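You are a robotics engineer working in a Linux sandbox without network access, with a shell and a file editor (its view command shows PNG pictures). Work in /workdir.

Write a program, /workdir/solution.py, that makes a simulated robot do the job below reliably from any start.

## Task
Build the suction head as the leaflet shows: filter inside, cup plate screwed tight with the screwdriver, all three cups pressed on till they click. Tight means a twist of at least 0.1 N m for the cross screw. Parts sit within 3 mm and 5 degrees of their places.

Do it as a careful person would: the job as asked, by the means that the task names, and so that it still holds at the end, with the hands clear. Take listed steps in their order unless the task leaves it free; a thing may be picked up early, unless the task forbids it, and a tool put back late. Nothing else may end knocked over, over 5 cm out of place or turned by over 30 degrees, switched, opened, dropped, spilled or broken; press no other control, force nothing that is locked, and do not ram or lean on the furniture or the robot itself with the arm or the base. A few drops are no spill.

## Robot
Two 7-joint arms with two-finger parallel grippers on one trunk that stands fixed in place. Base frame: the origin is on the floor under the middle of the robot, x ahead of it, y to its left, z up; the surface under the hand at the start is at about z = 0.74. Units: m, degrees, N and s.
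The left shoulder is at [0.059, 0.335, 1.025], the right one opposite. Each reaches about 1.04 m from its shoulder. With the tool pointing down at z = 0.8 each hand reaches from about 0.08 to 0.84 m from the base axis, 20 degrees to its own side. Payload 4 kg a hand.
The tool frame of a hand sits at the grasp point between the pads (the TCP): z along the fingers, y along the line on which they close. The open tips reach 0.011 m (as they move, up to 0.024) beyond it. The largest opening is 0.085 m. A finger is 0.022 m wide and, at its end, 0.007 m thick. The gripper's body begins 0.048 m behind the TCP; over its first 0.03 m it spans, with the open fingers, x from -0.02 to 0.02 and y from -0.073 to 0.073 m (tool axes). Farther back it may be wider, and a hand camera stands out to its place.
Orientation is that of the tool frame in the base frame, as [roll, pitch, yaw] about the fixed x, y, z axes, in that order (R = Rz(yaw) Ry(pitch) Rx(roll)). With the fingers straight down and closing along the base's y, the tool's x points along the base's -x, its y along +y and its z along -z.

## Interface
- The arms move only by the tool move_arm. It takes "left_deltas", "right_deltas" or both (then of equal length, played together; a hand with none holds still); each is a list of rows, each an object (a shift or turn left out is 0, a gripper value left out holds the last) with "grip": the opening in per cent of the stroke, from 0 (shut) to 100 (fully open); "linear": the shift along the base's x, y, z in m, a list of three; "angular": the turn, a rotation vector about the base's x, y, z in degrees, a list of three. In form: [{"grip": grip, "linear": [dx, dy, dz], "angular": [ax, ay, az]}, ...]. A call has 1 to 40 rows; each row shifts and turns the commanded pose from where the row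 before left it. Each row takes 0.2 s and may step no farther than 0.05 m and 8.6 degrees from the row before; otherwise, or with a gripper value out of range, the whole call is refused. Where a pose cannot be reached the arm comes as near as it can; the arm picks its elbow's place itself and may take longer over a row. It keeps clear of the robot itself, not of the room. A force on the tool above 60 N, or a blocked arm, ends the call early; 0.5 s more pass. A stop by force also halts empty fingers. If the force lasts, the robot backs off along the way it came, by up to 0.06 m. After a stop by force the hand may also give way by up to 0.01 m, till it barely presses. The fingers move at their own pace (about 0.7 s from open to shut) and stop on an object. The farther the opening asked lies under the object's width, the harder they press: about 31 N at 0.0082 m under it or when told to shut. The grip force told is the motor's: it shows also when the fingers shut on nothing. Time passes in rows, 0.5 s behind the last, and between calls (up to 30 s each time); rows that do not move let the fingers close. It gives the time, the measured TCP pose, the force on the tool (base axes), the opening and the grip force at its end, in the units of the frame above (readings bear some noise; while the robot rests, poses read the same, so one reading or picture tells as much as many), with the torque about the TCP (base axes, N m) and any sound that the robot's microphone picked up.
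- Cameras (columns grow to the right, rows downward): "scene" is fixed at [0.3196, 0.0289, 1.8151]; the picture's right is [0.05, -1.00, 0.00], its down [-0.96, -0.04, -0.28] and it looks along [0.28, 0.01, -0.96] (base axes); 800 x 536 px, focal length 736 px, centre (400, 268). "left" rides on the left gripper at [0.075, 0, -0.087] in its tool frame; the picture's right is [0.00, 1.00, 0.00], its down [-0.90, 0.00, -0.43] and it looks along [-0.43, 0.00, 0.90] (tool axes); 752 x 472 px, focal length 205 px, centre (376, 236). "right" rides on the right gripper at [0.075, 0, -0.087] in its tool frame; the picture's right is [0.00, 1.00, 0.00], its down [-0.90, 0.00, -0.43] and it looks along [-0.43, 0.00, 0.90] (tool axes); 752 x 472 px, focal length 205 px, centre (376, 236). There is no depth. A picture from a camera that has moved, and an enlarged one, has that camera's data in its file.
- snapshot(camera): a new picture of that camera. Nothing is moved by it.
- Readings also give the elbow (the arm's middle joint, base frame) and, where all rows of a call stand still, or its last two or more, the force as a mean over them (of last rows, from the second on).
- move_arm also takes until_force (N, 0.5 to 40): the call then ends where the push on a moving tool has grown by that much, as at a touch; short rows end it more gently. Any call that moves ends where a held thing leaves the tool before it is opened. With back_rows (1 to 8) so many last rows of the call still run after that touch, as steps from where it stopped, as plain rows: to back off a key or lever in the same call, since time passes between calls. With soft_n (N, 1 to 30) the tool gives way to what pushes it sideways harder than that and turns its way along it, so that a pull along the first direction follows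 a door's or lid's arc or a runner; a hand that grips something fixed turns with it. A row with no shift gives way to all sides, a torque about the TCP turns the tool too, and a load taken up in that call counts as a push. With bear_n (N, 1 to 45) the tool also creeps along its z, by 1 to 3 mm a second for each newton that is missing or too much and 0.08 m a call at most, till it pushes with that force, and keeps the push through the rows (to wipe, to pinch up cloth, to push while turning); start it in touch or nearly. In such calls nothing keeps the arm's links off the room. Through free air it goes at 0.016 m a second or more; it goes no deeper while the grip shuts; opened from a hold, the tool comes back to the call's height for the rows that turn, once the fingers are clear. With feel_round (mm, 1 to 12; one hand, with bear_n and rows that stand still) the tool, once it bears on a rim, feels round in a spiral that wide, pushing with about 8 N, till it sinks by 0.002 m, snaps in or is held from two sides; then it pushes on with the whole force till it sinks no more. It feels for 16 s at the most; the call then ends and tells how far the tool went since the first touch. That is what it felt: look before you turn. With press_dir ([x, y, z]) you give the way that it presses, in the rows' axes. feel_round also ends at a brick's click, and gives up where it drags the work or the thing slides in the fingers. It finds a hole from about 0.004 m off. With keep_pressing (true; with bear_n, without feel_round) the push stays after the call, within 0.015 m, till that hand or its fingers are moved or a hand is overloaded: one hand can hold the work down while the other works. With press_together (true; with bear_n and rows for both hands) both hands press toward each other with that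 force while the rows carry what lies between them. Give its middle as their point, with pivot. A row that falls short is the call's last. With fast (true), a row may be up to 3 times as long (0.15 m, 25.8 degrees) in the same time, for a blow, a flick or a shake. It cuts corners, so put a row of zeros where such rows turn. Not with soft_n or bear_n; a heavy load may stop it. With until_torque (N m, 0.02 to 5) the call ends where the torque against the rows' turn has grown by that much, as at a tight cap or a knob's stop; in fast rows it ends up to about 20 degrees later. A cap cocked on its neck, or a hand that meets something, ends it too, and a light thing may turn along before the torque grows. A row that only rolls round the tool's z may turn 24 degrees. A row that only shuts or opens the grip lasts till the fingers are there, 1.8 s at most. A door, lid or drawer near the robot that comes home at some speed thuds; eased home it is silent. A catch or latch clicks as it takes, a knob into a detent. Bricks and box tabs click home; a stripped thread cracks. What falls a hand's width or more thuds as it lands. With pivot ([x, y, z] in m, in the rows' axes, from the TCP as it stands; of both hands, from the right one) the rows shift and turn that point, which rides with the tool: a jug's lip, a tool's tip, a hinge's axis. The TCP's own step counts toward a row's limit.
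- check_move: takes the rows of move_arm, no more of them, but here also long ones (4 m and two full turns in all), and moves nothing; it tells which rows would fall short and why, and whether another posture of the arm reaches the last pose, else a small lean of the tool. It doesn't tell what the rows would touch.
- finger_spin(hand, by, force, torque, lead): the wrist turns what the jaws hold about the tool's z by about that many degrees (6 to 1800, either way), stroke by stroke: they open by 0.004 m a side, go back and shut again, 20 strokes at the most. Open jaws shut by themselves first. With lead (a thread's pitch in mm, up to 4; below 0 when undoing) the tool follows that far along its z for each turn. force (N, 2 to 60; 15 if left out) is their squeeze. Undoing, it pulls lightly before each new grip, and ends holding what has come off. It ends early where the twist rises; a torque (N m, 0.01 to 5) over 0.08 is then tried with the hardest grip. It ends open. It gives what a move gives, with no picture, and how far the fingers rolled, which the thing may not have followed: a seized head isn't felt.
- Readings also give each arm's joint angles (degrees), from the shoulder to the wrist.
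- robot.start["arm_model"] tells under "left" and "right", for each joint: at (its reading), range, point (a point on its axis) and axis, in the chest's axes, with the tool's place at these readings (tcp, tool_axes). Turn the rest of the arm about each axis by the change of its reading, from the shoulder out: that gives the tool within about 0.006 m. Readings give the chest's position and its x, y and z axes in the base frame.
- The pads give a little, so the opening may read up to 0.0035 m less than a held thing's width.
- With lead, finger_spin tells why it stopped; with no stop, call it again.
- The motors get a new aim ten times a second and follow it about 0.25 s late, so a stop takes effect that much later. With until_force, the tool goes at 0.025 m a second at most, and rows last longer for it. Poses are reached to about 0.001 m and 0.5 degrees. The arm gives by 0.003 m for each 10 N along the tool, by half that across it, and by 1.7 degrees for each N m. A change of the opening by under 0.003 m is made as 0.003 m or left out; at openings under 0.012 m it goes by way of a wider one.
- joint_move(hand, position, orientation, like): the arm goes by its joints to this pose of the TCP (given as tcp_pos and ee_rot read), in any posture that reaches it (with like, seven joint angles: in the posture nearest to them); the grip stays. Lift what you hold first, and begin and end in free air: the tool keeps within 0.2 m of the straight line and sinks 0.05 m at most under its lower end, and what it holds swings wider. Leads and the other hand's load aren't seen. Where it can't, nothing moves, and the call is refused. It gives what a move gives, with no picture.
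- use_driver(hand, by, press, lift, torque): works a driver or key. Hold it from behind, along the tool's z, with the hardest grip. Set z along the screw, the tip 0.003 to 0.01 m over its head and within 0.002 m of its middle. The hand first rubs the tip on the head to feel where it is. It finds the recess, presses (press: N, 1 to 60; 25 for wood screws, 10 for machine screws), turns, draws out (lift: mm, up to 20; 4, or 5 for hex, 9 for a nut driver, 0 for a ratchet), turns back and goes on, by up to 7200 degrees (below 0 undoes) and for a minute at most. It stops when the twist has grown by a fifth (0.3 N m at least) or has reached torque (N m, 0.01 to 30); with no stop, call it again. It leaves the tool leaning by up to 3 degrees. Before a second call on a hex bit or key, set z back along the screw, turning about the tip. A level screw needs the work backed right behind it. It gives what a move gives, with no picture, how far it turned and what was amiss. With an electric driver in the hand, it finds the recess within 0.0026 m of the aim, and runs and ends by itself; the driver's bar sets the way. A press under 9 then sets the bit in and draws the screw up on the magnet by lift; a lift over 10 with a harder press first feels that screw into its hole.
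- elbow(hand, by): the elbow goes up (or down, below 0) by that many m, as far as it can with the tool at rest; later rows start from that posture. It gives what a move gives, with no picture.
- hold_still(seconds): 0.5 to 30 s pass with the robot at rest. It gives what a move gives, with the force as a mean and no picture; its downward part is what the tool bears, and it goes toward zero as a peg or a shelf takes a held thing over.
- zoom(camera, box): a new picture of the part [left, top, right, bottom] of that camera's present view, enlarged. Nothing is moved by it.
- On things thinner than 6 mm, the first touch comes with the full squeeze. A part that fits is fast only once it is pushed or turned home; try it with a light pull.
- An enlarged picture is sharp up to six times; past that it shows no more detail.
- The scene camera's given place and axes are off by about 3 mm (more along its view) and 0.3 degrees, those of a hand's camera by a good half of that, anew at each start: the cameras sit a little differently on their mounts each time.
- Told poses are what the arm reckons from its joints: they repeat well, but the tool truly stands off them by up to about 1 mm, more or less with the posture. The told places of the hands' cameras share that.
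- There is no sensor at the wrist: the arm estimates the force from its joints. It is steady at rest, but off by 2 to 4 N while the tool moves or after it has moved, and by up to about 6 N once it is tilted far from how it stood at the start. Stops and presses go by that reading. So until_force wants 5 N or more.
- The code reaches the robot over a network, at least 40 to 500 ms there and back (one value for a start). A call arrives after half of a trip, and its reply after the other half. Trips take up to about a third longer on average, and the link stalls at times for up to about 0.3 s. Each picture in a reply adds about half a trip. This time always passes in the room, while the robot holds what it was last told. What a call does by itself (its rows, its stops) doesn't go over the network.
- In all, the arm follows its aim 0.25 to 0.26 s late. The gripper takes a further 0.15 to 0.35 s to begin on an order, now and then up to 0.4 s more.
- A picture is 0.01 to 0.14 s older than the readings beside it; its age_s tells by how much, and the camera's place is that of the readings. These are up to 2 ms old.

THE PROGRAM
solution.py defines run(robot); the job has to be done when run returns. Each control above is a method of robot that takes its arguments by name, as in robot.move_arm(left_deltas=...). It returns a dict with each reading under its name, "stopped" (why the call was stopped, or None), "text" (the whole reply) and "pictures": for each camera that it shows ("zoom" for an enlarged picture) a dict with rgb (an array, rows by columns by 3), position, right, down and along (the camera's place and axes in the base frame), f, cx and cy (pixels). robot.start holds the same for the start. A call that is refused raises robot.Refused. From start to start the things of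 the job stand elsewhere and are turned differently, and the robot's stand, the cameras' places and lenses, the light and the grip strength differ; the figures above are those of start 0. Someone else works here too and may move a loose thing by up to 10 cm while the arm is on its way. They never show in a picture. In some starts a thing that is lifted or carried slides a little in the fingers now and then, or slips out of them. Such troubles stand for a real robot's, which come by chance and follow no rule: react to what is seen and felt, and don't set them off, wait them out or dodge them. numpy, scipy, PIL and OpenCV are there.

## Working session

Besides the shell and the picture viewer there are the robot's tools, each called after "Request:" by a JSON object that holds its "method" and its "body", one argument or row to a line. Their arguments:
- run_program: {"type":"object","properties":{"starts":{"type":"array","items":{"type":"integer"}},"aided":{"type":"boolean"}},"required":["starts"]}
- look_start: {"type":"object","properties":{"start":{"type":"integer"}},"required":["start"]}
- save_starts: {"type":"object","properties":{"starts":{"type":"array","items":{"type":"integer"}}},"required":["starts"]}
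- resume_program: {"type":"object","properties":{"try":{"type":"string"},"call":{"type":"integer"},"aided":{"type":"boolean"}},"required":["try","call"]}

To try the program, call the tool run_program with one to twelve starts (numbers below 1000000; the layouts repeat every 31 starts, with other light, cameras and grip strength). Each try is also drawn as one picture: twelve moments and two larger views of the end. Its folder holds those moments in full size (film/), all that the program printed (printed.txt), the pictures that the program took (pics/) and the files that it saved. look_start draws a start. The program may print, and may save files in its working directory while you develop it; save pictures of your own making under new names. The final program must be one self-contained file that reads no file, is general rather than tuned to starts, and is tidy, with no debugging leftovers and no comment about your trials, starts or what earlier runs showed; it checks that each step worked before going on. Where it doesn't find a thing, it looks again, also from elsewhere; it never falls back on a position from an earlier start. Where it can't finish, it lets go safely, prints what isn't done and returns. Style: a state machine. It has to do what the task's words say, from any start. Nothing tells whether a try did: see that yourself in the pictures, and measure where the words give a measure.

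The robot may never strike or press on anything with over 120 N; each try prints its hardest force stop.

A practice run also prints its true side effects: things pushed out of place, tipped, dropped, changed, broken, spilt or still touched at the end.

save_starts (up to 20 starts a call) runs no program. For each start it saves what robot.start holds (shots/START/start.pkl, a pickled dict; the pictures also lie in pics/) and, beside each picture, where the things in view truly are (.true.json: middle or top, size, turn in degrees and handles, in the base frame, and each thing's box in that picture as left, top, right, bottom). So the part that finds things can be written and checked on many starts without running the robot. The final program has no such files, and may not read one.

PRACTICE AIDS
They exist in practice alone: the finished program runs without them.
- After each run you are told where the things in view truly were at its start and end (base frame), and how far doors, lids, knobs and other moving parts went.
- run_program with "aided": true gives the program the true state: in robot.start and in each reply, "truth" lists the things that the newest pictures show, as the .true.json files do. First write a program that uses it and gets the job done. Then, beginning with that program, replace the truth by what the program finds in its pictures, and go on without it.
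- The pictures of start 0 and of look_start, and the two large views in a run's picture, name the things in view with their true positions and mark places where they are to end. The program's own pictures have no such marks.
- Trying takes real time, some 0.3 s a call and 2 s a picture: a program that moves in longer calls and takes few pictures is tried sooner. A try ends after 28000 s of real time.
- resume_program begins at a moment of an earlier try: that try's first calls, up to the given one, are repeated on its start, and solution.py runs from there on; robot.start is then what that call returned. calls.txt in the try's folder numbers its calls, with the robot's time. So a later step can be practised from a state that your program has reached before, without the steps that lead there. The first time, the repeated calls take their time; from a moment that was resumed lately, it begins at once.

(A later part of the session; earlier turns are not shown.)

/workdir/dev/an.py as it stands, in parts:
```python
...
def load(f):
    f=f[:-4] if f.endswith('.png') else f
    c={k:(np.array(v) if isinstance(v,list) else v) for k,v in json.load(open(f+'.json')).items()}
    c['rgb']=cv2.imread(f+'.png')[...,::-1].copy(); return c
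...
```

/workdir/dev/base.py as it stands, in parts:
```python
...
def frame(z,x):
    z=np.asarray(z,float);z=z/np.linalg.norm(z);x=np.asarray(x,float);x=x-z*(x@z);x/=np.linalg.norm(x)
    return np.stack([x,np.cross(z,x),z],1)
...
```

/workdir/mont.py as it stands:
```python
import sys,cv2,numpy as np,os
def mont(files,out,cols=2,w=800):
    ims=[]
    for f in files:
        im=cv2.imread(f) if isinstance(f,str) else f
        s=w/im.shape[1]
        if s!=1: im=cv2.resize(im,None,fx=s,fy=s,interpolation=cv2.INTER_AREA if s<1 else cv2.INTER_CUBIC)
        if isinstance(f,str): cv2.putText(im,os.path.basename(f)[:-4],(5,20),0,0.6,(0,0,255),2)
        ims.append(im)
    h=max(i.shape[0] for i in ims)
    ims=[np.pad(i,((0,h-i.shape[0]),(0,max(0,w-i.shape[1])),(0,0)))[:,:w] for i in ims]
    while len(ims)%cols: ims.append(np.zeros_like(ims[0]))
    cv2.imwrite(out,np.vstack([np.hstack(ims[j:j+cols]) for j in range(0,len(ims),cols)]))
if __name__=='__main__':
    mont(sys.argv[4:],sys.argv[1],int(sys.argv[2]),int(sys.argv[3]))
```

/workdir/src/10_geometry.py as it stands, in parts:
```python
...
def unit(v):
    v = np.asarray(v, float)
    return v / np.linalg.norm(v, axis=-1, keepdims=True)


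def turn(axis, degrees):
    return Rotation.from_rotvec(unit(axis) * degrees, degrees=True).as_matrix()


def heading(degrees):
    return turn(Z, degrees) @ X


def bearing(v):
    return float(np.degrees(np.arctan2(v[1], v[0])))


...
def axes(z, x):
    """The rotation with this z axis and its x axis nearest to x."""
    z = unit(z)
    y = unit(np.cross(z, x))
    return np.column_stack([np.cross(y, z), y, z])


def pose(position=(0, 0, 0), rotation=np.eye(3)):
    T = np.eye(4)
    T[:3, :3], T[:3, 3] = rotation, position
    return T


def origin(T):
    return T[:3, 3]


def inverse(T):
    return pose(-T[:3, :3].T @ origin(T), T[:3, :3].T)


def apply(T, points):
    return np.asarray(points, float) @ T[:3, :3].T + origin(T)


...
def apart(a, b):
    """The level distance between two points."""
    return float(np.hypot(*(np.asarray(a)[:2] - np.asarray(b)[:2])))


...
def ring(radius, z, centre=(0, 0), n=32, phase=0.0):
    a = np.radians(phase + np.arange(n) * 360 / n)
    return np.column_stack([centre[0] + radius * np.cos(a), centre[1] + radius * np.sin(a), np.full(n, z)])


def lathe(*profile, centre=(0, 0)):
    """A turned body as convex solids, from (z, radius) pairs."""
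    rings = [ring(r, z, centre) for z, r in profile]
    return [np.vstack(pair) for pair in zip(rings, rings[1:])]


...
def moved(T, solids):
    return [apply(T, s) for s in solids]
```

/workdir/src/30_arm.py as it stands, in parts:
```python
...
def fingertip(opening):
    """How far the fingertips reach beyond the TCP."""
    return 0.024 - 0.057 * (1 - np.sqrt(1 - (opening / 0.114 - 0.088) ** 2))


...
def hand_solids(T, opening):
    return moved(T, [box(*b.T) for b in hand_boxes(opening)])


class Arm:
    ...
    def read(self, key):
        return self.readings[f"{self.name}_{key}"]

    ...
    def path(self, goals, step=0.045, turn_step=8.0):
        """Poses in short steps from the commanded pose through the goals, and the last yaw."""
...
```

```bash
cd /workdir/src; cat > 20_vision.py <<'E'

# ----------------------------------------------------------------------- vision

def shade(rgb, name):
    """A picture in which one kind of surface stands out with values near 1."""
    r, g, b = np.moveaxis(rgb, -1, 0)
    top = np.maximum(np.maximum(r, g), b) + 0.06
    if name == "blue":
        return np.clip((b - r) / top / 0.5, 0, 1)
    if name == "orange":
        return np.clip(((r - g) / top - 0.12) / 0.35, 0, 1)
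    if name == "red":
        return np.clip((r - g) / top / 0.35, 0, 1)
    if name == "green":
        return np.clip((g - np.maximum(r, b)) / top / 0.25, 0, 1)
    if name == "brass":
        return np.clip((g - b) / top / 0.45, 0, 1)
    grey = (r + g + b) / 3
    return 1 - grey if name == "dark" else grey


class View:
    """A picture with its camera. Its colours are scaled so that the table is near 1."""

    def __init__(self, picture, white, error=0.0, hidden=()):
        self.rgb = picture["rgb"].astype(np.float32) / np.float32(white)
        self.position = np.asarray(picture["position"], float) + error
        self.axes = np.array([picture[k] for k in ("right", "down", "along")], float)
        self.f, self.centre = picture["f"], np.array([picture["cx"], picture["cy"]]) - 0.5
        self.size = np.array(self.rgb.shape[1::-1])
        self.hidden = list(hidden)
        self.shades = {}

    def shade(self, name):
        if name not in self.shades:
            self.shades[name] = shade(cv2.GaussianBlur(self.rgb, (0, 0), 0.6), name)
        return self.shades[name]

    def project(self, points):
        d = (np.asarray(points) - self.position) @ self.axes.T
        return self.centre + self.f * d[..., :2] / np.maximum(d[..., 2:], 0.005)

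    def at_height(self, pixel, z):
        ray = np.append((np.asarray(pixel) - self.centre) / self.f, 1) @ self.axes
        return self.position + ray * (z - self.position[2]) / ray[2]

    def scale(self, point):
        """Pixels per metre at a point."""
        return self.f / max(0.005, (point - self.position) @ self.axes[2])

    def shows(self, points, margin=3):
        uv = self.project(points)
        return np.all((uv > margin) & (uv < self.size - 1 - margin), axis=-1)

    def sample(self, name, points):
        uv = self.project(points)
        return map_coordinates(self.shade(name), [uv[..., 1], uv[..., 0]], order=1, mode="nearest")

    def cover(self, solids):
        """The pixels that these solids cover."""
        mask = np.zeros(self.size[::-1], np.uint8)
        for solid in solids:
            corners = np.clip(self.project(solid), -2e4, 2e4).round().astype(np.int32)
            cv2.fillConvexPoly(mask, cv2.convexHull(corners), 1)
        return mask > 0

    def spots(self, mask, z, least, most):
        """The middles of the mask's blobs whose inner radius lies within bounds, at height z."""
        depth = cv2.distanceTransform(mask.astype(np.uint8), cv2.DIST_L2, 5)
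        peaks = np.argwhere((depth > 0) & (depth == cv2.dilate(depth, np.ones((5, 5)))))
        found, taken = [], []
        for v, u in sorted(peaks, key=lambda p: -depth[p[0], p[1]])[:1500]:
            point = self.at_height((u, v), z)
            radius = depth[v, u] / self.scale(point)
            if radius >= least and all(apart(point, p) > 1.6 * r for p, r in taken):
                taken.append((point, radius))
                if radius <= most:
                    found.append(point)
        return found

    def hull(self, solid):
        """A convex solid's corners on its outline, their pixels, and its edges' outward normals."""
        uv = self.project(solid)
        order = cv2.convexHull(uv.astype(np.float32), returnPoints=False)[:, 0]
        edges = np.roll(uv[order], -1, axis=0) - uv[order]
        keep = np.linalg.norm(edges, axis=1) > 1e-6
        return solid[order][keep], uv[order][keep], unit(edges[keep]) @ [[0, -1], [1, 0]]

    def outline(self, solids, hidden=(), count=160):
        """Points on the visible outline of a union of convex solids, and its normals in the picture."""
        hulls = [self.hull(s) for s in [*solids, *hidden, *self.hidden]]
        points, normals = [], []
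        spans = [np.linalg.norm(np.roll(uv, -1, axis=0) - uv, axis=1) for _, uv, _ in hulls[:len(solids)]]
        spacing = sum(s.sum() for s in spans) / (3 * count)
        for i, span in enumerate(spans):
            corners, _, outward = hulls[i]
            ends = np.cumsum(span)
            way = np.arange(spacing / 2, ends[-1], spacing)
            k = np.searchsorted(ends, way)
            back = ((ends[k] - way) / span[k])[:, None]
            p = back * corners[k] + (1 - back) * np.roll(corners, -1, axis=0)[k]
            uv, free = self.project(p) + 0.1 * outward[k], self.shows(p)
            for j, (_, pixels, sides) in enumerate(hulls):
                if j != i and len(pixels) > 2:
                    free &= (uv @ sides.T - np.sum(pixels * sides, axis=1)).max(axis=1) > 0
            points.append(p[free])
            normals.append(outward[k][free])
        points, normals = np.vstack(points), np.vstack(normals)
        every = max(1, len(points) // count)
        return points[::every], normals[::every]


class Edges:
    """Tells how well an outline, moved in many ways, lies on the edges of one picture."""

    def __init__(self, view, name, points, normals, doubt):
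        self.view, self.points, self.normals, self.signed = view, points, normals, name != "grey"
        scale = view.scale(points.mean(axis=0))
        blur = max(0.9, 0.4 * doubt * scale)
        uv = view.project(points)
        border = 3 * (doubt * scale + blur) + 4
        self.corner = np.maximum(uv.min(axis=0) - border, 0).astype(int)
        right, bottom = (uv.max(axis=0) + border).astype(int)
        part = cv2.GaussianBlur(view.shade(name)[self.corner[1]:bottom, self.corner[0]:right], (0, 0), blur)
        self.slopes = np.dstack(np.gradient(part)[::-1]).astype(np.float32) * np.float32(2.5 * np.hypot(blur, 1.3))

    def strength(self, points):
        uv = (self.view.project(points) - self.corner).astype(np.float32)
        slope = cv2.remap(self.slopes, uv[..., 0], uv[..., 1], cv2.INTER_CUBIC)
        across = -np.sum(slope * self.normals, axis=-1)
        along = slope[..., 0] * self.normals[:, 1] - slope[..., 1] * self.normals[:, 0]
        edge = np.maximum((across if self.signed else np.abs(across)) - 0.7 * np.abs(along), 0)
        return edge / (edge + 0.25)


def fit(views, looks, T, shift, twist=(0, 0, 0), frame=np.eye(3), hidden=(), rounds=4, tries=160):
    """Moves a model from pose T till its outlines lie on the edges of the pictures.

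    looks is a list of (shade name, solids). shift and twist tell how far the pose may be off
    along and about the axes of frame. Returns the pose and its quality, from 0 to 1.
    """
    random = np.random.default_rng(0)
    leeway = np.r_[shift, np.radians(twist)]
    size = max(np.linalg.norm(s, axis=1).max() for _, solids in looks for s in solids)
    mean, spread, quality = np.zeros(6), np.diag((leeway > 0) * 1.0), 0.0

    def placed(x):
        change = np.atleast_2d(x) * leeway
        return Rotation.from_rotvec(change[:, 3:] @ frame.T).as_matrix() @ T[:3, :3], origin(T) + change[:, :3] @ frame.T

    doubt = max(max(shift), 0.5 * size * leeway[3:].max())
    for _ in range(rounds):
        now = pose(*[a[0] for a in placed(mean)][::-1])
        edges = []
        for view, (name, solids) in itertools.product(views, looks):
            points, normals = view.outline(moved(now, solids), hidden)
            if len(points) >= 12:
                edges.append((Edges(view, name, points, normals, doubt), apply(inverse(now), points)))
        if not edges:
            return T, 0.0
        for _ in range(4):
            x = mean + random.standard_normal((tries, 6)) @ spread
            x[0] = mean
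            R, p = placed(x)
            marks = np.mean([e.strength(local @ R.transpose(0, 2, 1) + p[:, None]).mean(axis=1) for e, local in edges], 0)
            best = x[np.argsort(-marks * (1 - 0.006 * np.sum(x ** 2, axis=1)))[:tries // 8]]
            values, vectors = np.linalg.eigh(np.cov(best.T) + np.outer(best.mean(0) - mean, best.mean(0) - mean) / 2)
            mean, spread, quality = best.mean(axis=0), (vectors * np.sqrt(np.maximum(values, 0))).T, marks.max()
        doubt /= 3
        spread = 1.3 * spread + np.diag(leeway > 0) * 0.3 * doubt / max(max(shift), 1e-4)
    return pose(*[a[0] for a in placed(mean)][::-1]), float(quality)

E
cat > /workdir/dev/lib.py <<'E'
import glob,pickle,sys,time,json,os
sys.path.insert(0,'/workdir')
from mont import mont
for _f in sorted(glob.glob('/workdir/src/*.py')): exec(compile(open(_f).read(),_f,'exec'))
np.set_printoptions(precision=4,suppress=True,linewidth=200)
def logs():
    for f in sorted(glob.glob('/workdir/runs/0[12]*/log.pkl'),key=lambda f:int(f.split('start')[1].split('/')[0])):
        yield int(f.split('start')[1].split('/')[0]),pickle.load(open(f,'rb'))
def whites(log):
    w={}
    for l in log:
        if l['tag']=='fingers': w[l['cam']]=np.median(l['pic']['rgb'][:250,250:500].reshape(-1,3),0)
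        if l['tag']=='tile' and 'scene' not in w: w['scene']=np.median(l['pic']['rgb'].reshape(-1,3),0)
    return w
def draw(view,items,ctr=None,half=None,k=1):
    im=np.clip(view.rgb*150,0,255).astype(np.uint8)[...,::-1].copy()
    off=np.zeros(2)
    if ctr is not None:
        c=view.project(ctr); h=int(half*view.scale(ctr)); off=np.round(c)-h
        im=cv2.warpAffine(im,np.array([[1,0,-off[0]],[0,1,-off[1]]],float),(2*h,2*h)); k=k/(2*h)
    if k!=1: im=cv2.resize(im,None,fx=k,fy=k,interpolation=cv2.INTER_CUBIC)
    for solids in items:
        p,n=view.outline(solids,count=90)
        for u in (view.project(p)-off+0.5)*k-0.5: cv2.circle(im,(int(u[0]*8),int(u[1]*8)),5,(0,0,255),-1,cv2.LINE_AA,3)
    return im
E
cd ../dev; cat > c1.py <<'E'
from lib import *
from scipy.optimize import least_squares
def fingers(w,x0=-0.011,x1=0.011,dz=0,th=0.007):
    t=fingertip(w)+dz; c=0.003
    prof=[(x0,t-0.0375),(x1,t-0.0375)]+[(x1-c+c*np.cos(a),t-c+c*np.sin(a)) for a in np.radians([0,30,60,90])]+[(x0+c-c*np.cos(a),t-c+c*np.sin(a)) for a in np.radians([0,30,60,90])]
    return [np.array([(x,s*y,z) for x,z in prof for y in (w/2,w/2+th)]) for s in(-1,1)]
ims=[];res=[]
for s,log in logs():
    W=whites(log); out=[]
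    for l in log:
        if l['tag']!='fingers': continue
        v=View(l['pic'],W[l['cam']]); T=l['tool']; w=l['opening']; F=fingers(w)
        hid=moved(T,[box((-0.0115,0.0115),(sg*(w/2+0.003),sg*(w/2+0.03)),(-0.05,fingertip(w)-0.0065)) for sg in(-1,1)])
        T2,q=fit([v],[('dark',F)],T,(0.002,)*3,frame=T[:3,:3],hidden=hid,rounds=5)
        e=-origin(inverse(T)@T2); out.append(e); res.append(e)
        if s in(0,4,9): ims.append(draw(v,[moved(T2,F)]))
        print(s,l['cam'],w,e*1000,'%.2f'%q,W[l['cam']],end=' | ')
    # ring
    P=[];Ts=[]
    for l in log:
        if l['tag']!='housing': continue
        v=View(l['pic'],W['left']); H=l['extra']
        T,q=fit([v],[('red',[ring(0.0235,0)])],pose(H),(0.005,0.005,0),rounds=5)
        T,q=fit([v],[('dark',[ring(0.0028,0,(0,y)) for y in(-.035,.035)])],T,(0.001,0.001,0),(0,0,2),rounds=4)
        P.append(origin(T)); Ts.append((l['tool'],v.position,bearing(T[:3,0])))
    def f(x):
        r=[]
        for p,(T,c,_) in zip(P,Ts):
            r+=list((p+T[:3,:3]@[x[2],x[3],0]-[x[0],x[1],0])[:2])
        return r
    r=least_squares(f,[*P[0][:2],0,0]); e=out[0]
    print('ring',r.x[:2],r.x[2:]*1000,'finger-equiv',np.array([e[0]+e[2]*0.075/0.157,e[1]])*1000,'rms %.2f'%(np.std(r.fun)*1000),np.round([t[2] for t in Ts],1))
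print(np.mean(res,0)*1000,np.std(res,0)*1000)
mont(ims,'/workdir/v/a.png',3,660)
E
time python c1.py
```

```text
0 left 0.0851 [-2.081  -0.6861  2.7236] 0.65 [197. 187. 175.] | 0 right 0.0851 [-0.114  -1.334   2.4832] 0.64 [157. 163. 159.] | ring [0.5994 0.0898] [-1.4566 -0.4702] finger-equiv [-0.7799 -0.6861] rms 0.31 [-0.2  0.  -0.1 -0.2]
2 left 0.0851 [ 0.1479 -0.7042  0.9007] 0.63 [172. 177. 164.] | 2 right 0.0851 [ 0.2815 -0.616  -1.3178] 0.64 [156. 157. 145.] | ring [0.5995 0.0396] [ 0.5479 -0.647 ] finger-equiv [ 0.5782 -0.7042] rms 0.11 [-0.1 -0.1 -0.2 -0.2]
3 left 0.0851 [-3.6676 -0.4894  4.4138] 0.56 [159. 157. 147.] | 3 right 0.0851 [-0.7372  0.0938 -0.7909] 0.55 [165. 166. 159.] | ring [0.6503 0.1401] [-1.8593 -1.1788] finger-equiv [-1.5591 -0.4894] rms 0.30 [-0.4 -0.8  0.   0.6]
4 left 0.0852 [-0.7758 -1.7207 -1.5383] 0.60 [148. 149. 142.] | 4 right 0.0852 [ 0.6304  1.1019 -0.4011] 0.67 [171. 171. 165.] | ring [0.6501 0.0897] [-0.8795 -1.0798] finger-equiv [-1.5106 -1.7207] rms 0.08 [0.  0.1 0.1 0. ]
6 left 0.0851 [-1.1127  1.0037  0.507 ] 0.67 [129. 126. 109.] | 6 right 0.0851 [ 0.7608 -2.2789  0.2706] 0.65 [134. 129. 111.] | ring [0.6002 0.1399] [-1.3232  0.6546] finger-equiv [-0.8706  1.0037] rms 0.02 [0.1 0.1 0.  0. ]
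7 left 0.0851 [0.9812 0.3408 0.204 ] 0.66 [176. 174. 168.] | 7 right 0.0851 [-0.8153  0.0804  1.3449] 0.66 [194. 191. 186.] | ring [0.65   0.0901] [ 0.8263 -0.3799] finger-equiv [1.0786 0.3408] rms 0.08 [-0.  0. -0.  0.]
9 left 0.0853 [ 1.4233 -0.0057 -0.063 ] 0.65 [155. 155. 142.] | 9 right 0.0853 [ 0.1571 -0.6304 -1.5105] 0.67 [137. 136. 124.] | ring [0.5993 0.0403] [1.3691 0.4347] finger-equiv [ 1.3932 -0.0057] rms 0.09 [-0.1 -0.1  0.  -0.1]
11 left 0.0853 [ 0.6879 -0.0789 -2.7264] 0.63 [156. 158. 155.] | 11 right 0.0853 [ 0.4319  2.3092 -0.7348] 0.64 [144. 142. 138.] | ring [0.5998 0.0905] [-1.5881 -0.4827] finger-equiv [-0.6145 -0.0789] rms 0.33 [-0.3  0.5 -0.3 -0.7]
12 left 0.0851 [ 1.9473 -0.9389 -4.6167] 0.65 [158. 147. 132.] | 12 right 0.0851 [ 0.5382  1.3707 -0.3612] 0.67 [157. 150. 138.] | ring [0.5997 0.0905] [-0.304  -0.2404] finger-equiv [-0.2581 -0.9389] rms 0.44 [-0.  -0.1  0.2 -0.2]
15 left 0.0853 [0.7424 0.3442 0.2128] 0.61 [154. 156. 148.] | 15 right 0.0853 [ 0.7944  0.1988 -3.3796] 0.63 [161. 157. 150.] | ring [0.6503 0.0397] [ 0.7594 -0.6078] finger-equiv [0.8441 0.3442] rms 0.13 [-0.   0.1 -0.1  0. ]
16 left 0.0853 [0.9714 1.0434 1.2178] 0.62 [161. 166. 158.] | 16 right 0.0853 [-1.9394  0.2956  3.2028] 0.61 [193. 199. 194.] | ring [0.5999 0.0904] [1.9923 0.9148] finger-equiv [1.5532 1.0434] rms 0.17 [-0.  0. -0. -0.]
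20 left 0.0851 [ 1.789  -1.6043 -0.7845] 0.64 [128. 120. 107.] | 20 right 0.0851 [ 1.1435 -0.1974  2.0465] 0.65 [155. 147. 134.] | ring [0.6493 0.0892] [ 1.1183 -1.4478] finger-equiv [ 1.4143 -1.6043] rms 0.31 [0.1 0.2 0.2 0.2]
[ 0.0911 -0.1293  0.0543] [1.2889 1.0391 2.0473]
real	0m6.361s
user	0m6.311s
sys	0m0.176s
```

View /workdir/v/a.png

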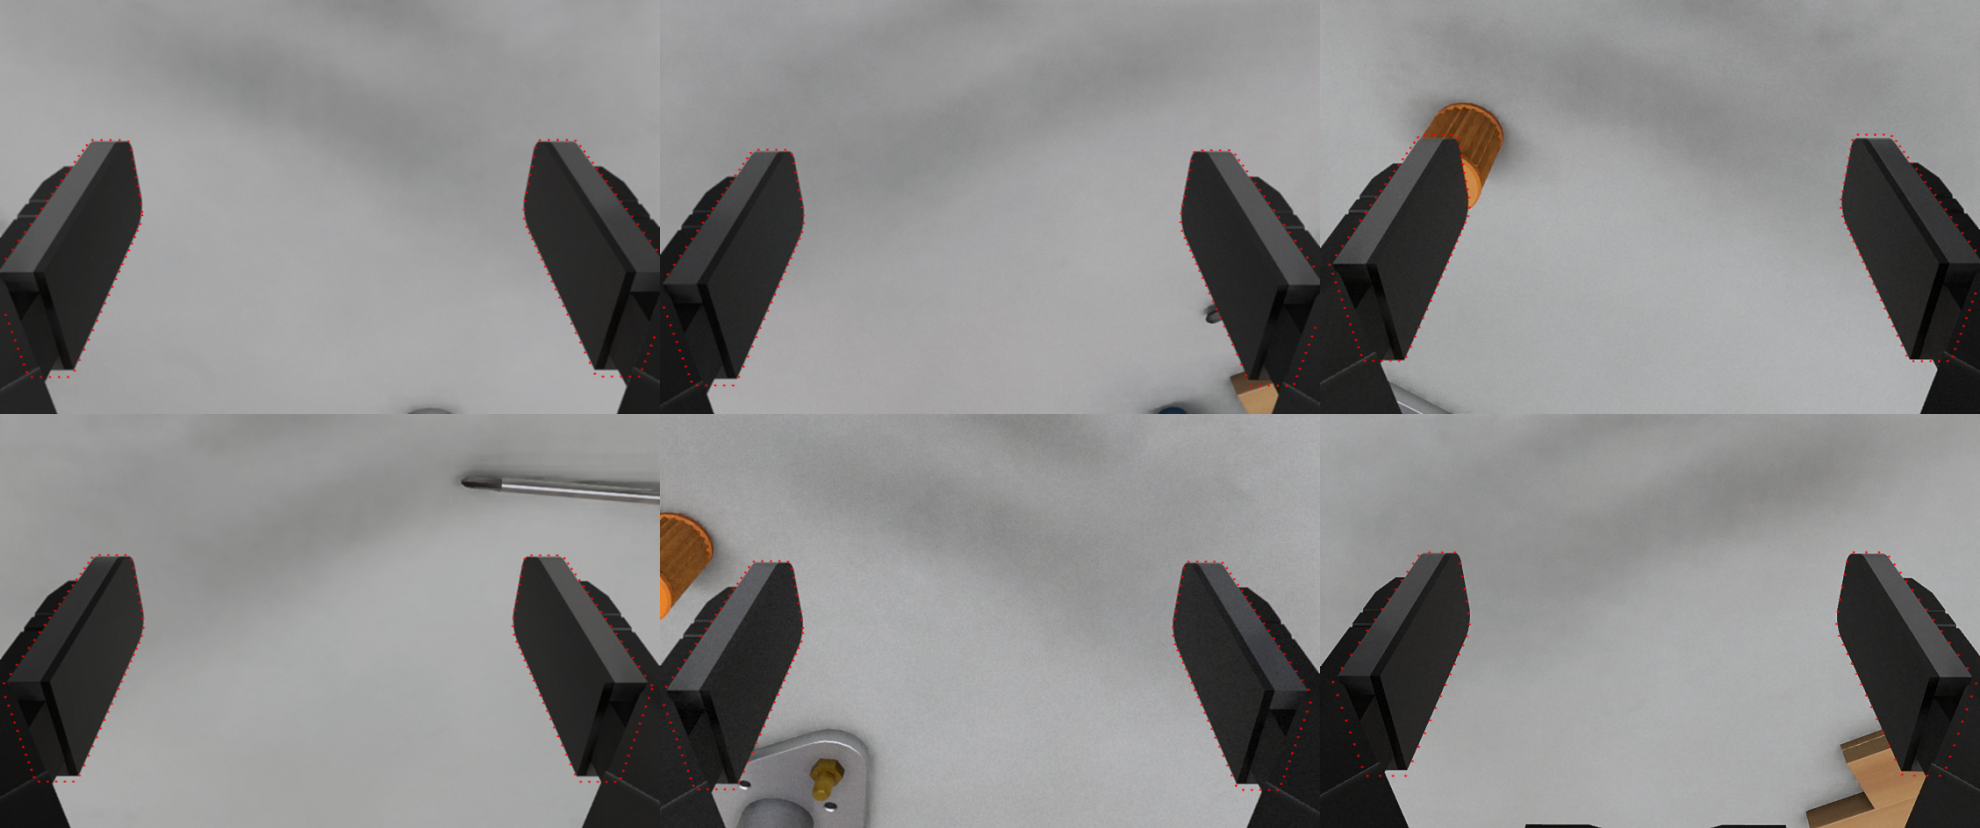

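```bash
cd /workdir/dev; cat > c2.py <<'E'
from lib import *
from scipy.optimize import least_squares
def fingers(w,p):
    x0,x1,dz,L,c,dw,th=p
    t=fingertip(w)+dz; w=w+dw
    prof=[(x0,t-L),(x1,t-L)]+[(x1-c+c*np.cos(a),t-c+c*np.sin(a)) for a in np.radians([0,22,45,68,90])]+[(x0+c-c*np.cos(a),t-c+c*np.sin(a)) for a in np.radians([0,22,45,68,90])]
    return [np.array([(x,s*y,z) for x,z in prof for y in (w/2,w/2+th)]) for s in(-1,1)]
D=[]
for s,log in logs():
    W=whites(log)
    for l in log:
        if l['tag']=='fingers' and s!=3: D.append((s,l['cam'],View(l['pic'],W[l['cam']]),l['tool'],l['opening']))
# mean picture aligned in the tool frame
def edge_res(v,T,F,w):
    hid=moved(T,[box((-0.0115,0.0135),(sg*(w/2+0.005),sg*(w/2+0.03)),(-0.05,fingertip(w)-0.0065)) for sg in(-1,1)])+moved(T,[box((-0.014,0.0135),(sg*(w/2+0.001),sg*(w/2+0.03)),(-0.05,fingertip(w)-0.04)) for sg in(-1,1)])
    P,N=v.outline(moved(T,F),hid,count=200); uv=v.project(P); t=np.arange(-8,8.01,0.25)
    q=uv[:,None]+t[None,:,None]*N[:,None]
    g=-np.gradient(map_coordinates(cv2.GaussianBlur(v.shade('dark'),(0,0),1),[q[...,1],q[...,0]],order=3),axis=1)
    k=g.argmax(1); ok=g.max(1)>0.02
    gg=np.maximum(g-0.6*g.max(1)[:,None],0); d=(gg*t).sum(1)/(gg.sum(1)+1e-9)
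    return uv[ok]+d[ok,None]*N[ok],N[ok]
p=np.array([-0.011,0.011,0,0.036,0.003,0,0.007]); E=[]
for s,c,v,T,w in D:
    T2,q=fit([v],[('dark',fingers(0.085,p))],T,(0.002,)*3,frame=T[:3,:3],rounds=5); E.append(origin(inverse(T)@T2))
E=np.array(E); Rr=np.zeros(len(D))
def dist(v,T,F,pts):
    out=[]
    for f in moved(T,F):
        _,px,n=v.hull(f); out.append((pts@n.T-(px*n).sum(1)).max(1))
    return np.min(out,0)
def TT(T,e,r): return T@pose(CAMERA_PLACE)@pose(e,turn(CAMERA_LOOK,r))@pose(-CAMERA_PLACE)
for it in range(3):
    O=[edge_res(v,TT(T,e,r),fingers(0.085,p),0.085)[0] for (s,c,v,T,w),e,r in zip(D,E,Rr)]
    def f(x):
        pp=p.copy(); pp[[1,2,3,4,6]]=x[:5]/1000; pp[0]=-pp[1]; F=fingers(0.085,pp); Z_=x[5:].reshape(-1,4)
        return np.concatenate([dist(v,TT(T,z[:3]/1000,z[3]),F,o) for (s,c,v,T,w),z,o in zip(D,Z_,O)]+[Z_[:,:3].ravel()*0.02,[x[1]*5]])
    n=sum(len(o) for o in O); S=np.zeros((n+3*len(D)+1,5+4*len(D))); S[:,:5]=1; i=0
    for j,o in enumerate(O): S[i:i+len(o),5+4*j:9+4*j]=1; i+=len(o); S[n+3*j:n+3*j+3,5+4*j:9+4*j]=1
    r=least_squares(f,np.r_[p[[1,2,3,4,6]]*1000,np.c_[E*1000,Rr].ravel()],loss='soft_l1',f_scale=0.3,jac_sparsity=S,diff_step=None,max_nfev=15)
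    p[[1,2,3,4,6]]=r.x[:5]/1000; p[0]=-p[1]; Z_=r.x[5:].reshape(-1,4); E=Z_[:,:3]/1000; Rr=Z_[:,3]
    print(p*1000,np.median(abs(r.fun)),E.mean(0)*1000,E.std(0)*1000,Rr.std())
for (s,c,v,T,w),e,r in zip(D,-E*1000,Rr):
    if c=='left': print(s,e,'%.2f'%r,'equiv',np.array([e[0]+e[2]*0.075/0.157,e[1]]))
s,c,v,T,w=D[0]; mont([draw(v,[moved(TT(T,E[0],Rr[0]),fingers(0.085,p))],apply(T,[0,y,-0.005]),0.02,700) for y in(-.043,.043)],'/workdir/v/a.png',2,700)
E
time python c2.py
```

```text
[-10.8773  10.8773  -0.1155  37.2198   4.7268   0.       6.5353] 0.08733691772314955 [0.0664 0.1344 0.4343] [1.0717 1.0399 1.9239] 0.1391620795802191
[-10.8738  10.8738   0.0048  37.2198   4.7155   0.       6.5013] 0.08475820235935316 [0.0634 0.1348 0.3139] [1.0716 1.04   1.9267] 0.13987279996254096
[-10.8735  10.8735   0.0047  37.2194   4.7146   0.       6.5108] 0.08499398428659788 [0.0631 0.1349 0.3141] [1.0717 1.0402 1.9265] 0.1398148621071632
0 [-2.4574 -0.7036  2.2702] 0.03 equiv [-1.3729 -0.7036]
2 [-0.1808 -0.7068  0.4199] -0.00 equiv [ 0.0197 -0.7068]
4 [-1.064  -1.6224 -1.0695] -0.10 equiv [-1.5749 -1.6224]
6 [-1.4672  1.0876  0.0637] -0.10 equiv [-1.4367  1.0876]
7 [ 0.6363  0.2178 -0.3132] 0.14 equiv [0.4867 0.2178]
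9 [ 0.9252  0.0074 -0.2314] -0.02 equiv [0.8146 0.0074]
11 [ 0.0926 -0.1387 -2.8668] 0.07 equiv [-1.2769 -0.1387]
12 [ 1.5636 -0.8585 -5.0766] -0.09 equiv [-0.8615 -0.8585]
15 [0.6061 0.2291 0.7438] 0.13 equiv [0.9614 0.2291]
16 [0.8539 0.9481 1.7663] 0.10 equiv [1.6977 0.9481]
20 [ 1.4615 -1.412  -1.2648] -0.23 equiv [ 0.8573 -1.412 ]
real	0m3.249s
user	0m3.234s
sys	0m0.196s
```

View /workdir/v/a.png

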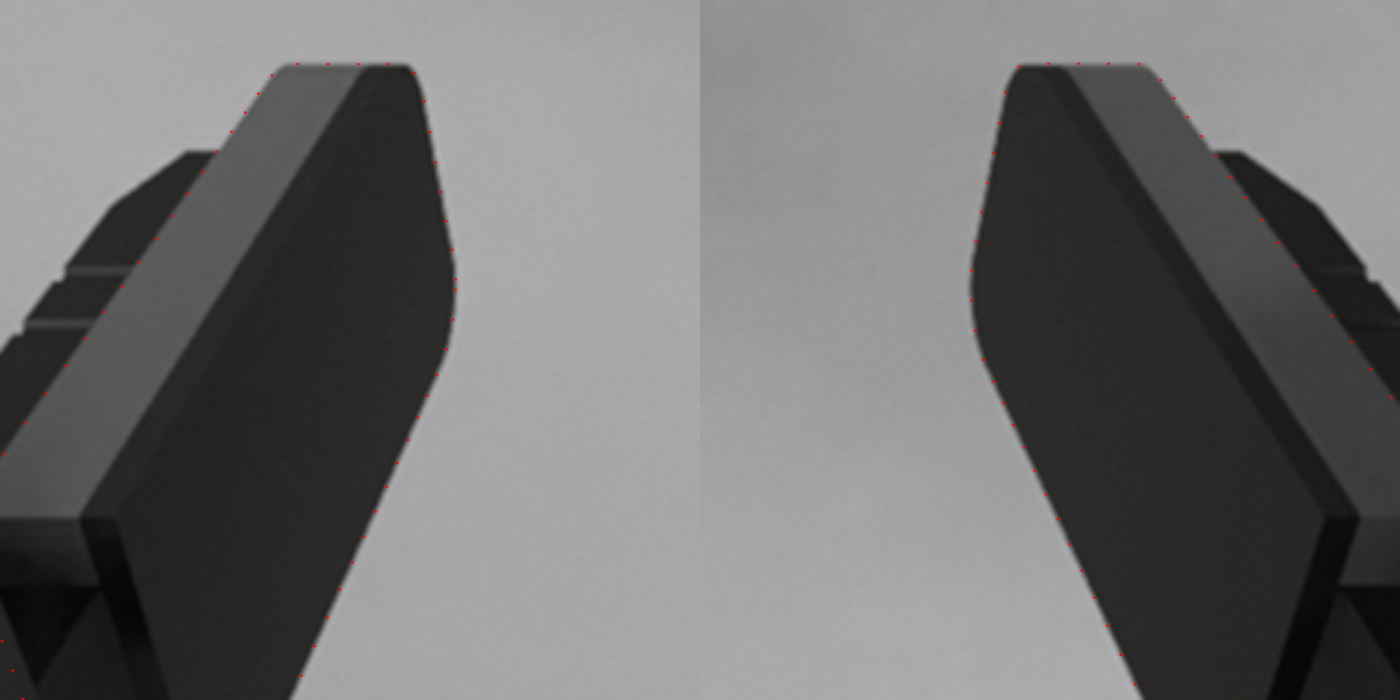

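```bash
cd /workdir/src; cat > 15_models.py <<'E'

# ------------------------------------------------------------- the parts' shapes
# A turned part has its origin at the end that goes into the assembly; its z runs to the other end.

HOUSING_TOP = 0.075
SCREW_HOLES = np.array([[0, 0.035, 0], [0, -0.035, 0]])
NIPPLES = np.array([0.06 * heading(a) for a in (60, -60, 180)])
PLATE_THICKNESS, NIPPLE_TOP, BOSS_TOP = 0.008, 0.025, 0.030
RACK_TOP = 0.012

FILTER = lathe((0, 0.016), (0.038, 0.016))
CUP = lathe((0, 0.008), (0.009, 0.008)) + lathe((0.009, 0.009), (0.014, 0.0145), (0.018, 0.0105), (0.023, 0.0165),
                                                (0.027, 0.012), (0.0345, 0.0198), (0.036, 0.0198))
SHANK = lathe((0, 0.0022), (0.001, 0.003), (0.016, 0.003))
HEAD = lathe((0.016, 0.0056), (0.0206, 0.0056))
BLADE = lathe((0, 0.0008), (0.005, 0.003), (0.097, 0.003))
HANDLE = lathe((0.097, 0.0115), (0.124, 0.013), (0.154, 0.017), (0.184, 0.017), (0.199, 0.014), (0.204, 0.008))
TRIANGLE = [np.vstack([ring(0.017, z, c) for c in NIPPLES for z in (0, PLATE_THICKNESS)])]
BOSS = lathe((PLATE_THICKNESS, 0.021), (BOSS_TOP, 0.021))
BRASS = [s for c in NIPPLES for s in lathe((PLATE_THICKNESS, 0.0088), (0.014, 0.0088), centre=c)
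         + lathe((0.014, 0.0047), (NIPPLE_TOP, 0.0047), centre=c)]

E
cd ../dev; cat > m1.py <<'E'
from lib import *
def cal(log,W):
    E={}
    for l in log:
        if l['tag']=='fingers':
            t=fingertip(0.085); c=0.0047; x=0.01087
            prof=[(s*x,t-0.0372) for s in(-1,1)]+[(s*(x-c+c*np.cos(a)),t-c+c*np.sin(a)) for a in np.radians([0,22,45,68,90]) for s in(-1,1)]
            F=[np.array([(x,s*y,z) for x,z in prof for y in (0.0425,0.049)]) for s in(-1,1)]
            T=l['tool']; T2,q=fit([View(l['pic'],W[l['cam']])],[('dark',F)],T,(0.002,0.002,0.003),frame=T[:3,:3],rounds=5); E[l['cam']]=-origin(inverse(T)@T2)
    return E
def groups(tag,starts=None):
    for s,log in logs():
        if starts and s not in starts: continue
        W=whites(log); E=cal(log,W); L=[l for l in log if l['tag']==tag]
        n=4 if tag=='housing' else 2
        for i in range(0,len(L),n):
            yield s,L[i]['extra'],[View(l['pic'],W[l['cam']],l['tool'][:3,:3]@E[l['cam']],hand_solids(l['tool'],l['opening'])[0:3]+hand_solids(l['tool'],l['opening'])[4:7]) for l in L[i:i+n]]
if __name__=='__main__':
    ims=[]
    for s,t,vs in groups('suction cup',(11,15)):
        if not t['tilt']: continue
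        best=max((fit(vs,[('blue',CUP)],pose(t['centre'],axes(heading(a)+0.3*Z,Z))@pose(-0.018*Z),(0.003,)*3,(8,8,20)) for a in range(0,360,45)),key=lambda r:r[1])
        print(s,t,apply(best[0],[0,0,.018]),best[0][:3,2],best[1])
        ims+=[draw(v,[moved(best[0],CUP)],np.array(t['centre']),0.03,500) for v in vs]
    for s,t,vs in groups('cross screwdriver',(0,12)):
        T=pose(t['centre'],axes(-heading(t['yaw'])+0.053*Z,Z))@pose(-0.102*Z)
        T,q=fit(vs,[('dark',HANDLE),('grey',BLADE)],T,(0.003,)*3,(2,2,3),rounds=5)
        print(s,t,origin(T),T[:3,2],q)
        ims+=[draw(vs[1],[moved(T,HANDLE+BLADE)],apply(T,[0,0,z]),0.06,500) for z in(0.05,0.15)]
    for s,t,vs in groups('cup plate',(0,)):
        T=pose([*t['centre'][:2],TABLE],turn(Z,t['yaw']+90))@pose([0.015,0,0])
        T,q=fit(vs,[('brass',BRASS)],T,(0.003,)*3,(0,0,3),rounds=5); print(t,origin(T),bearing(T[:3,0]),q)
        ims+=[draw(v,[moved(T,BRASS),moved(T,TRIANGLE),moved(T,BOSS)],origin(T),0.08,500) for v in vs]
    mont(ims,'/workdir/v/a.png',4,500)
E
time python m1.py
```

```text
11 {'name': 'suction cup', 'centre': [0.567, 0.185, 0.756], 'size': [0.04, 0.038, 0.036], 'yaw': -2.0, 'tilt': 67, 'foot_top_z': [0.728, 0.783]} [0.5673 0.1853 0.7583] [-0.0494  0.9317  0.3599] 0.41930911787404845
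15 {'name': 'suction cup', 'centre': [0.609, -0.153, 0.756], 'size': [0.04, 0.038, 0.036], 'yaw': -98.0, 'tilt': 76, 'foot_top_z': [0.725, 0.787]} [ 0.6096 -0.1528  0.7579] [-0.9445 -0.2219  0.2423] 0.43758212833204346
15 {'name': 'suction cup', 'centre': [0.767, -0.268, 0.756], 'size': [0.04, 0.038, 0.036], 'yaw': -88.0, 'tilt': 78, 'foot_top_z': [0.726, 0.786]} [ 0.7673 -0.267   0.7579] [ 0.9689 -0.1077  0.2227] 0.3845167958447488
0 {'name': 'cross screwdriver', 'centre': [0.551, -0.128, 0.755], 'size': [0.204, 0.034, 0.031], 'yaw': -81.0, 'tilt': 0, 'foot_top_z': [0.74, 0.771], 'handles': [[0.542, -0.073, 0.755]]} [ 0.5678 -0.2274  0.7455] [-0.1632  0.9835  0.0777] 0.4193830278601889
12 {'name': 'cross screwdriver', 'centre': [0.402, -0.06, 0.755], 'size': [0.204, 0.034, 0.031], 'yaw': -57.0, 'tilt': 0, 'foot_top_z': [0.74, 0.771], 'handles': [[0.371, -0.013, 0.755]]} [ 0.457  -0.1464  0.7503] [-0.5394  0.8405  0.0505] 0.38627145663726326
{'name': 'cup plate', 'centre': [0.606, 0.457, 0.755], 'size': [0.143, 0.13, 0.03], 'yaw': -56.0, 'tilt': 0, 'foot_top_z': [0.74, 0.77]} [0.6185 0.4675 0.7355] 34.18512959533099 0.44183088755607464
real	0m3.851s
user	0m3.847s
sys	0m0.212s
```

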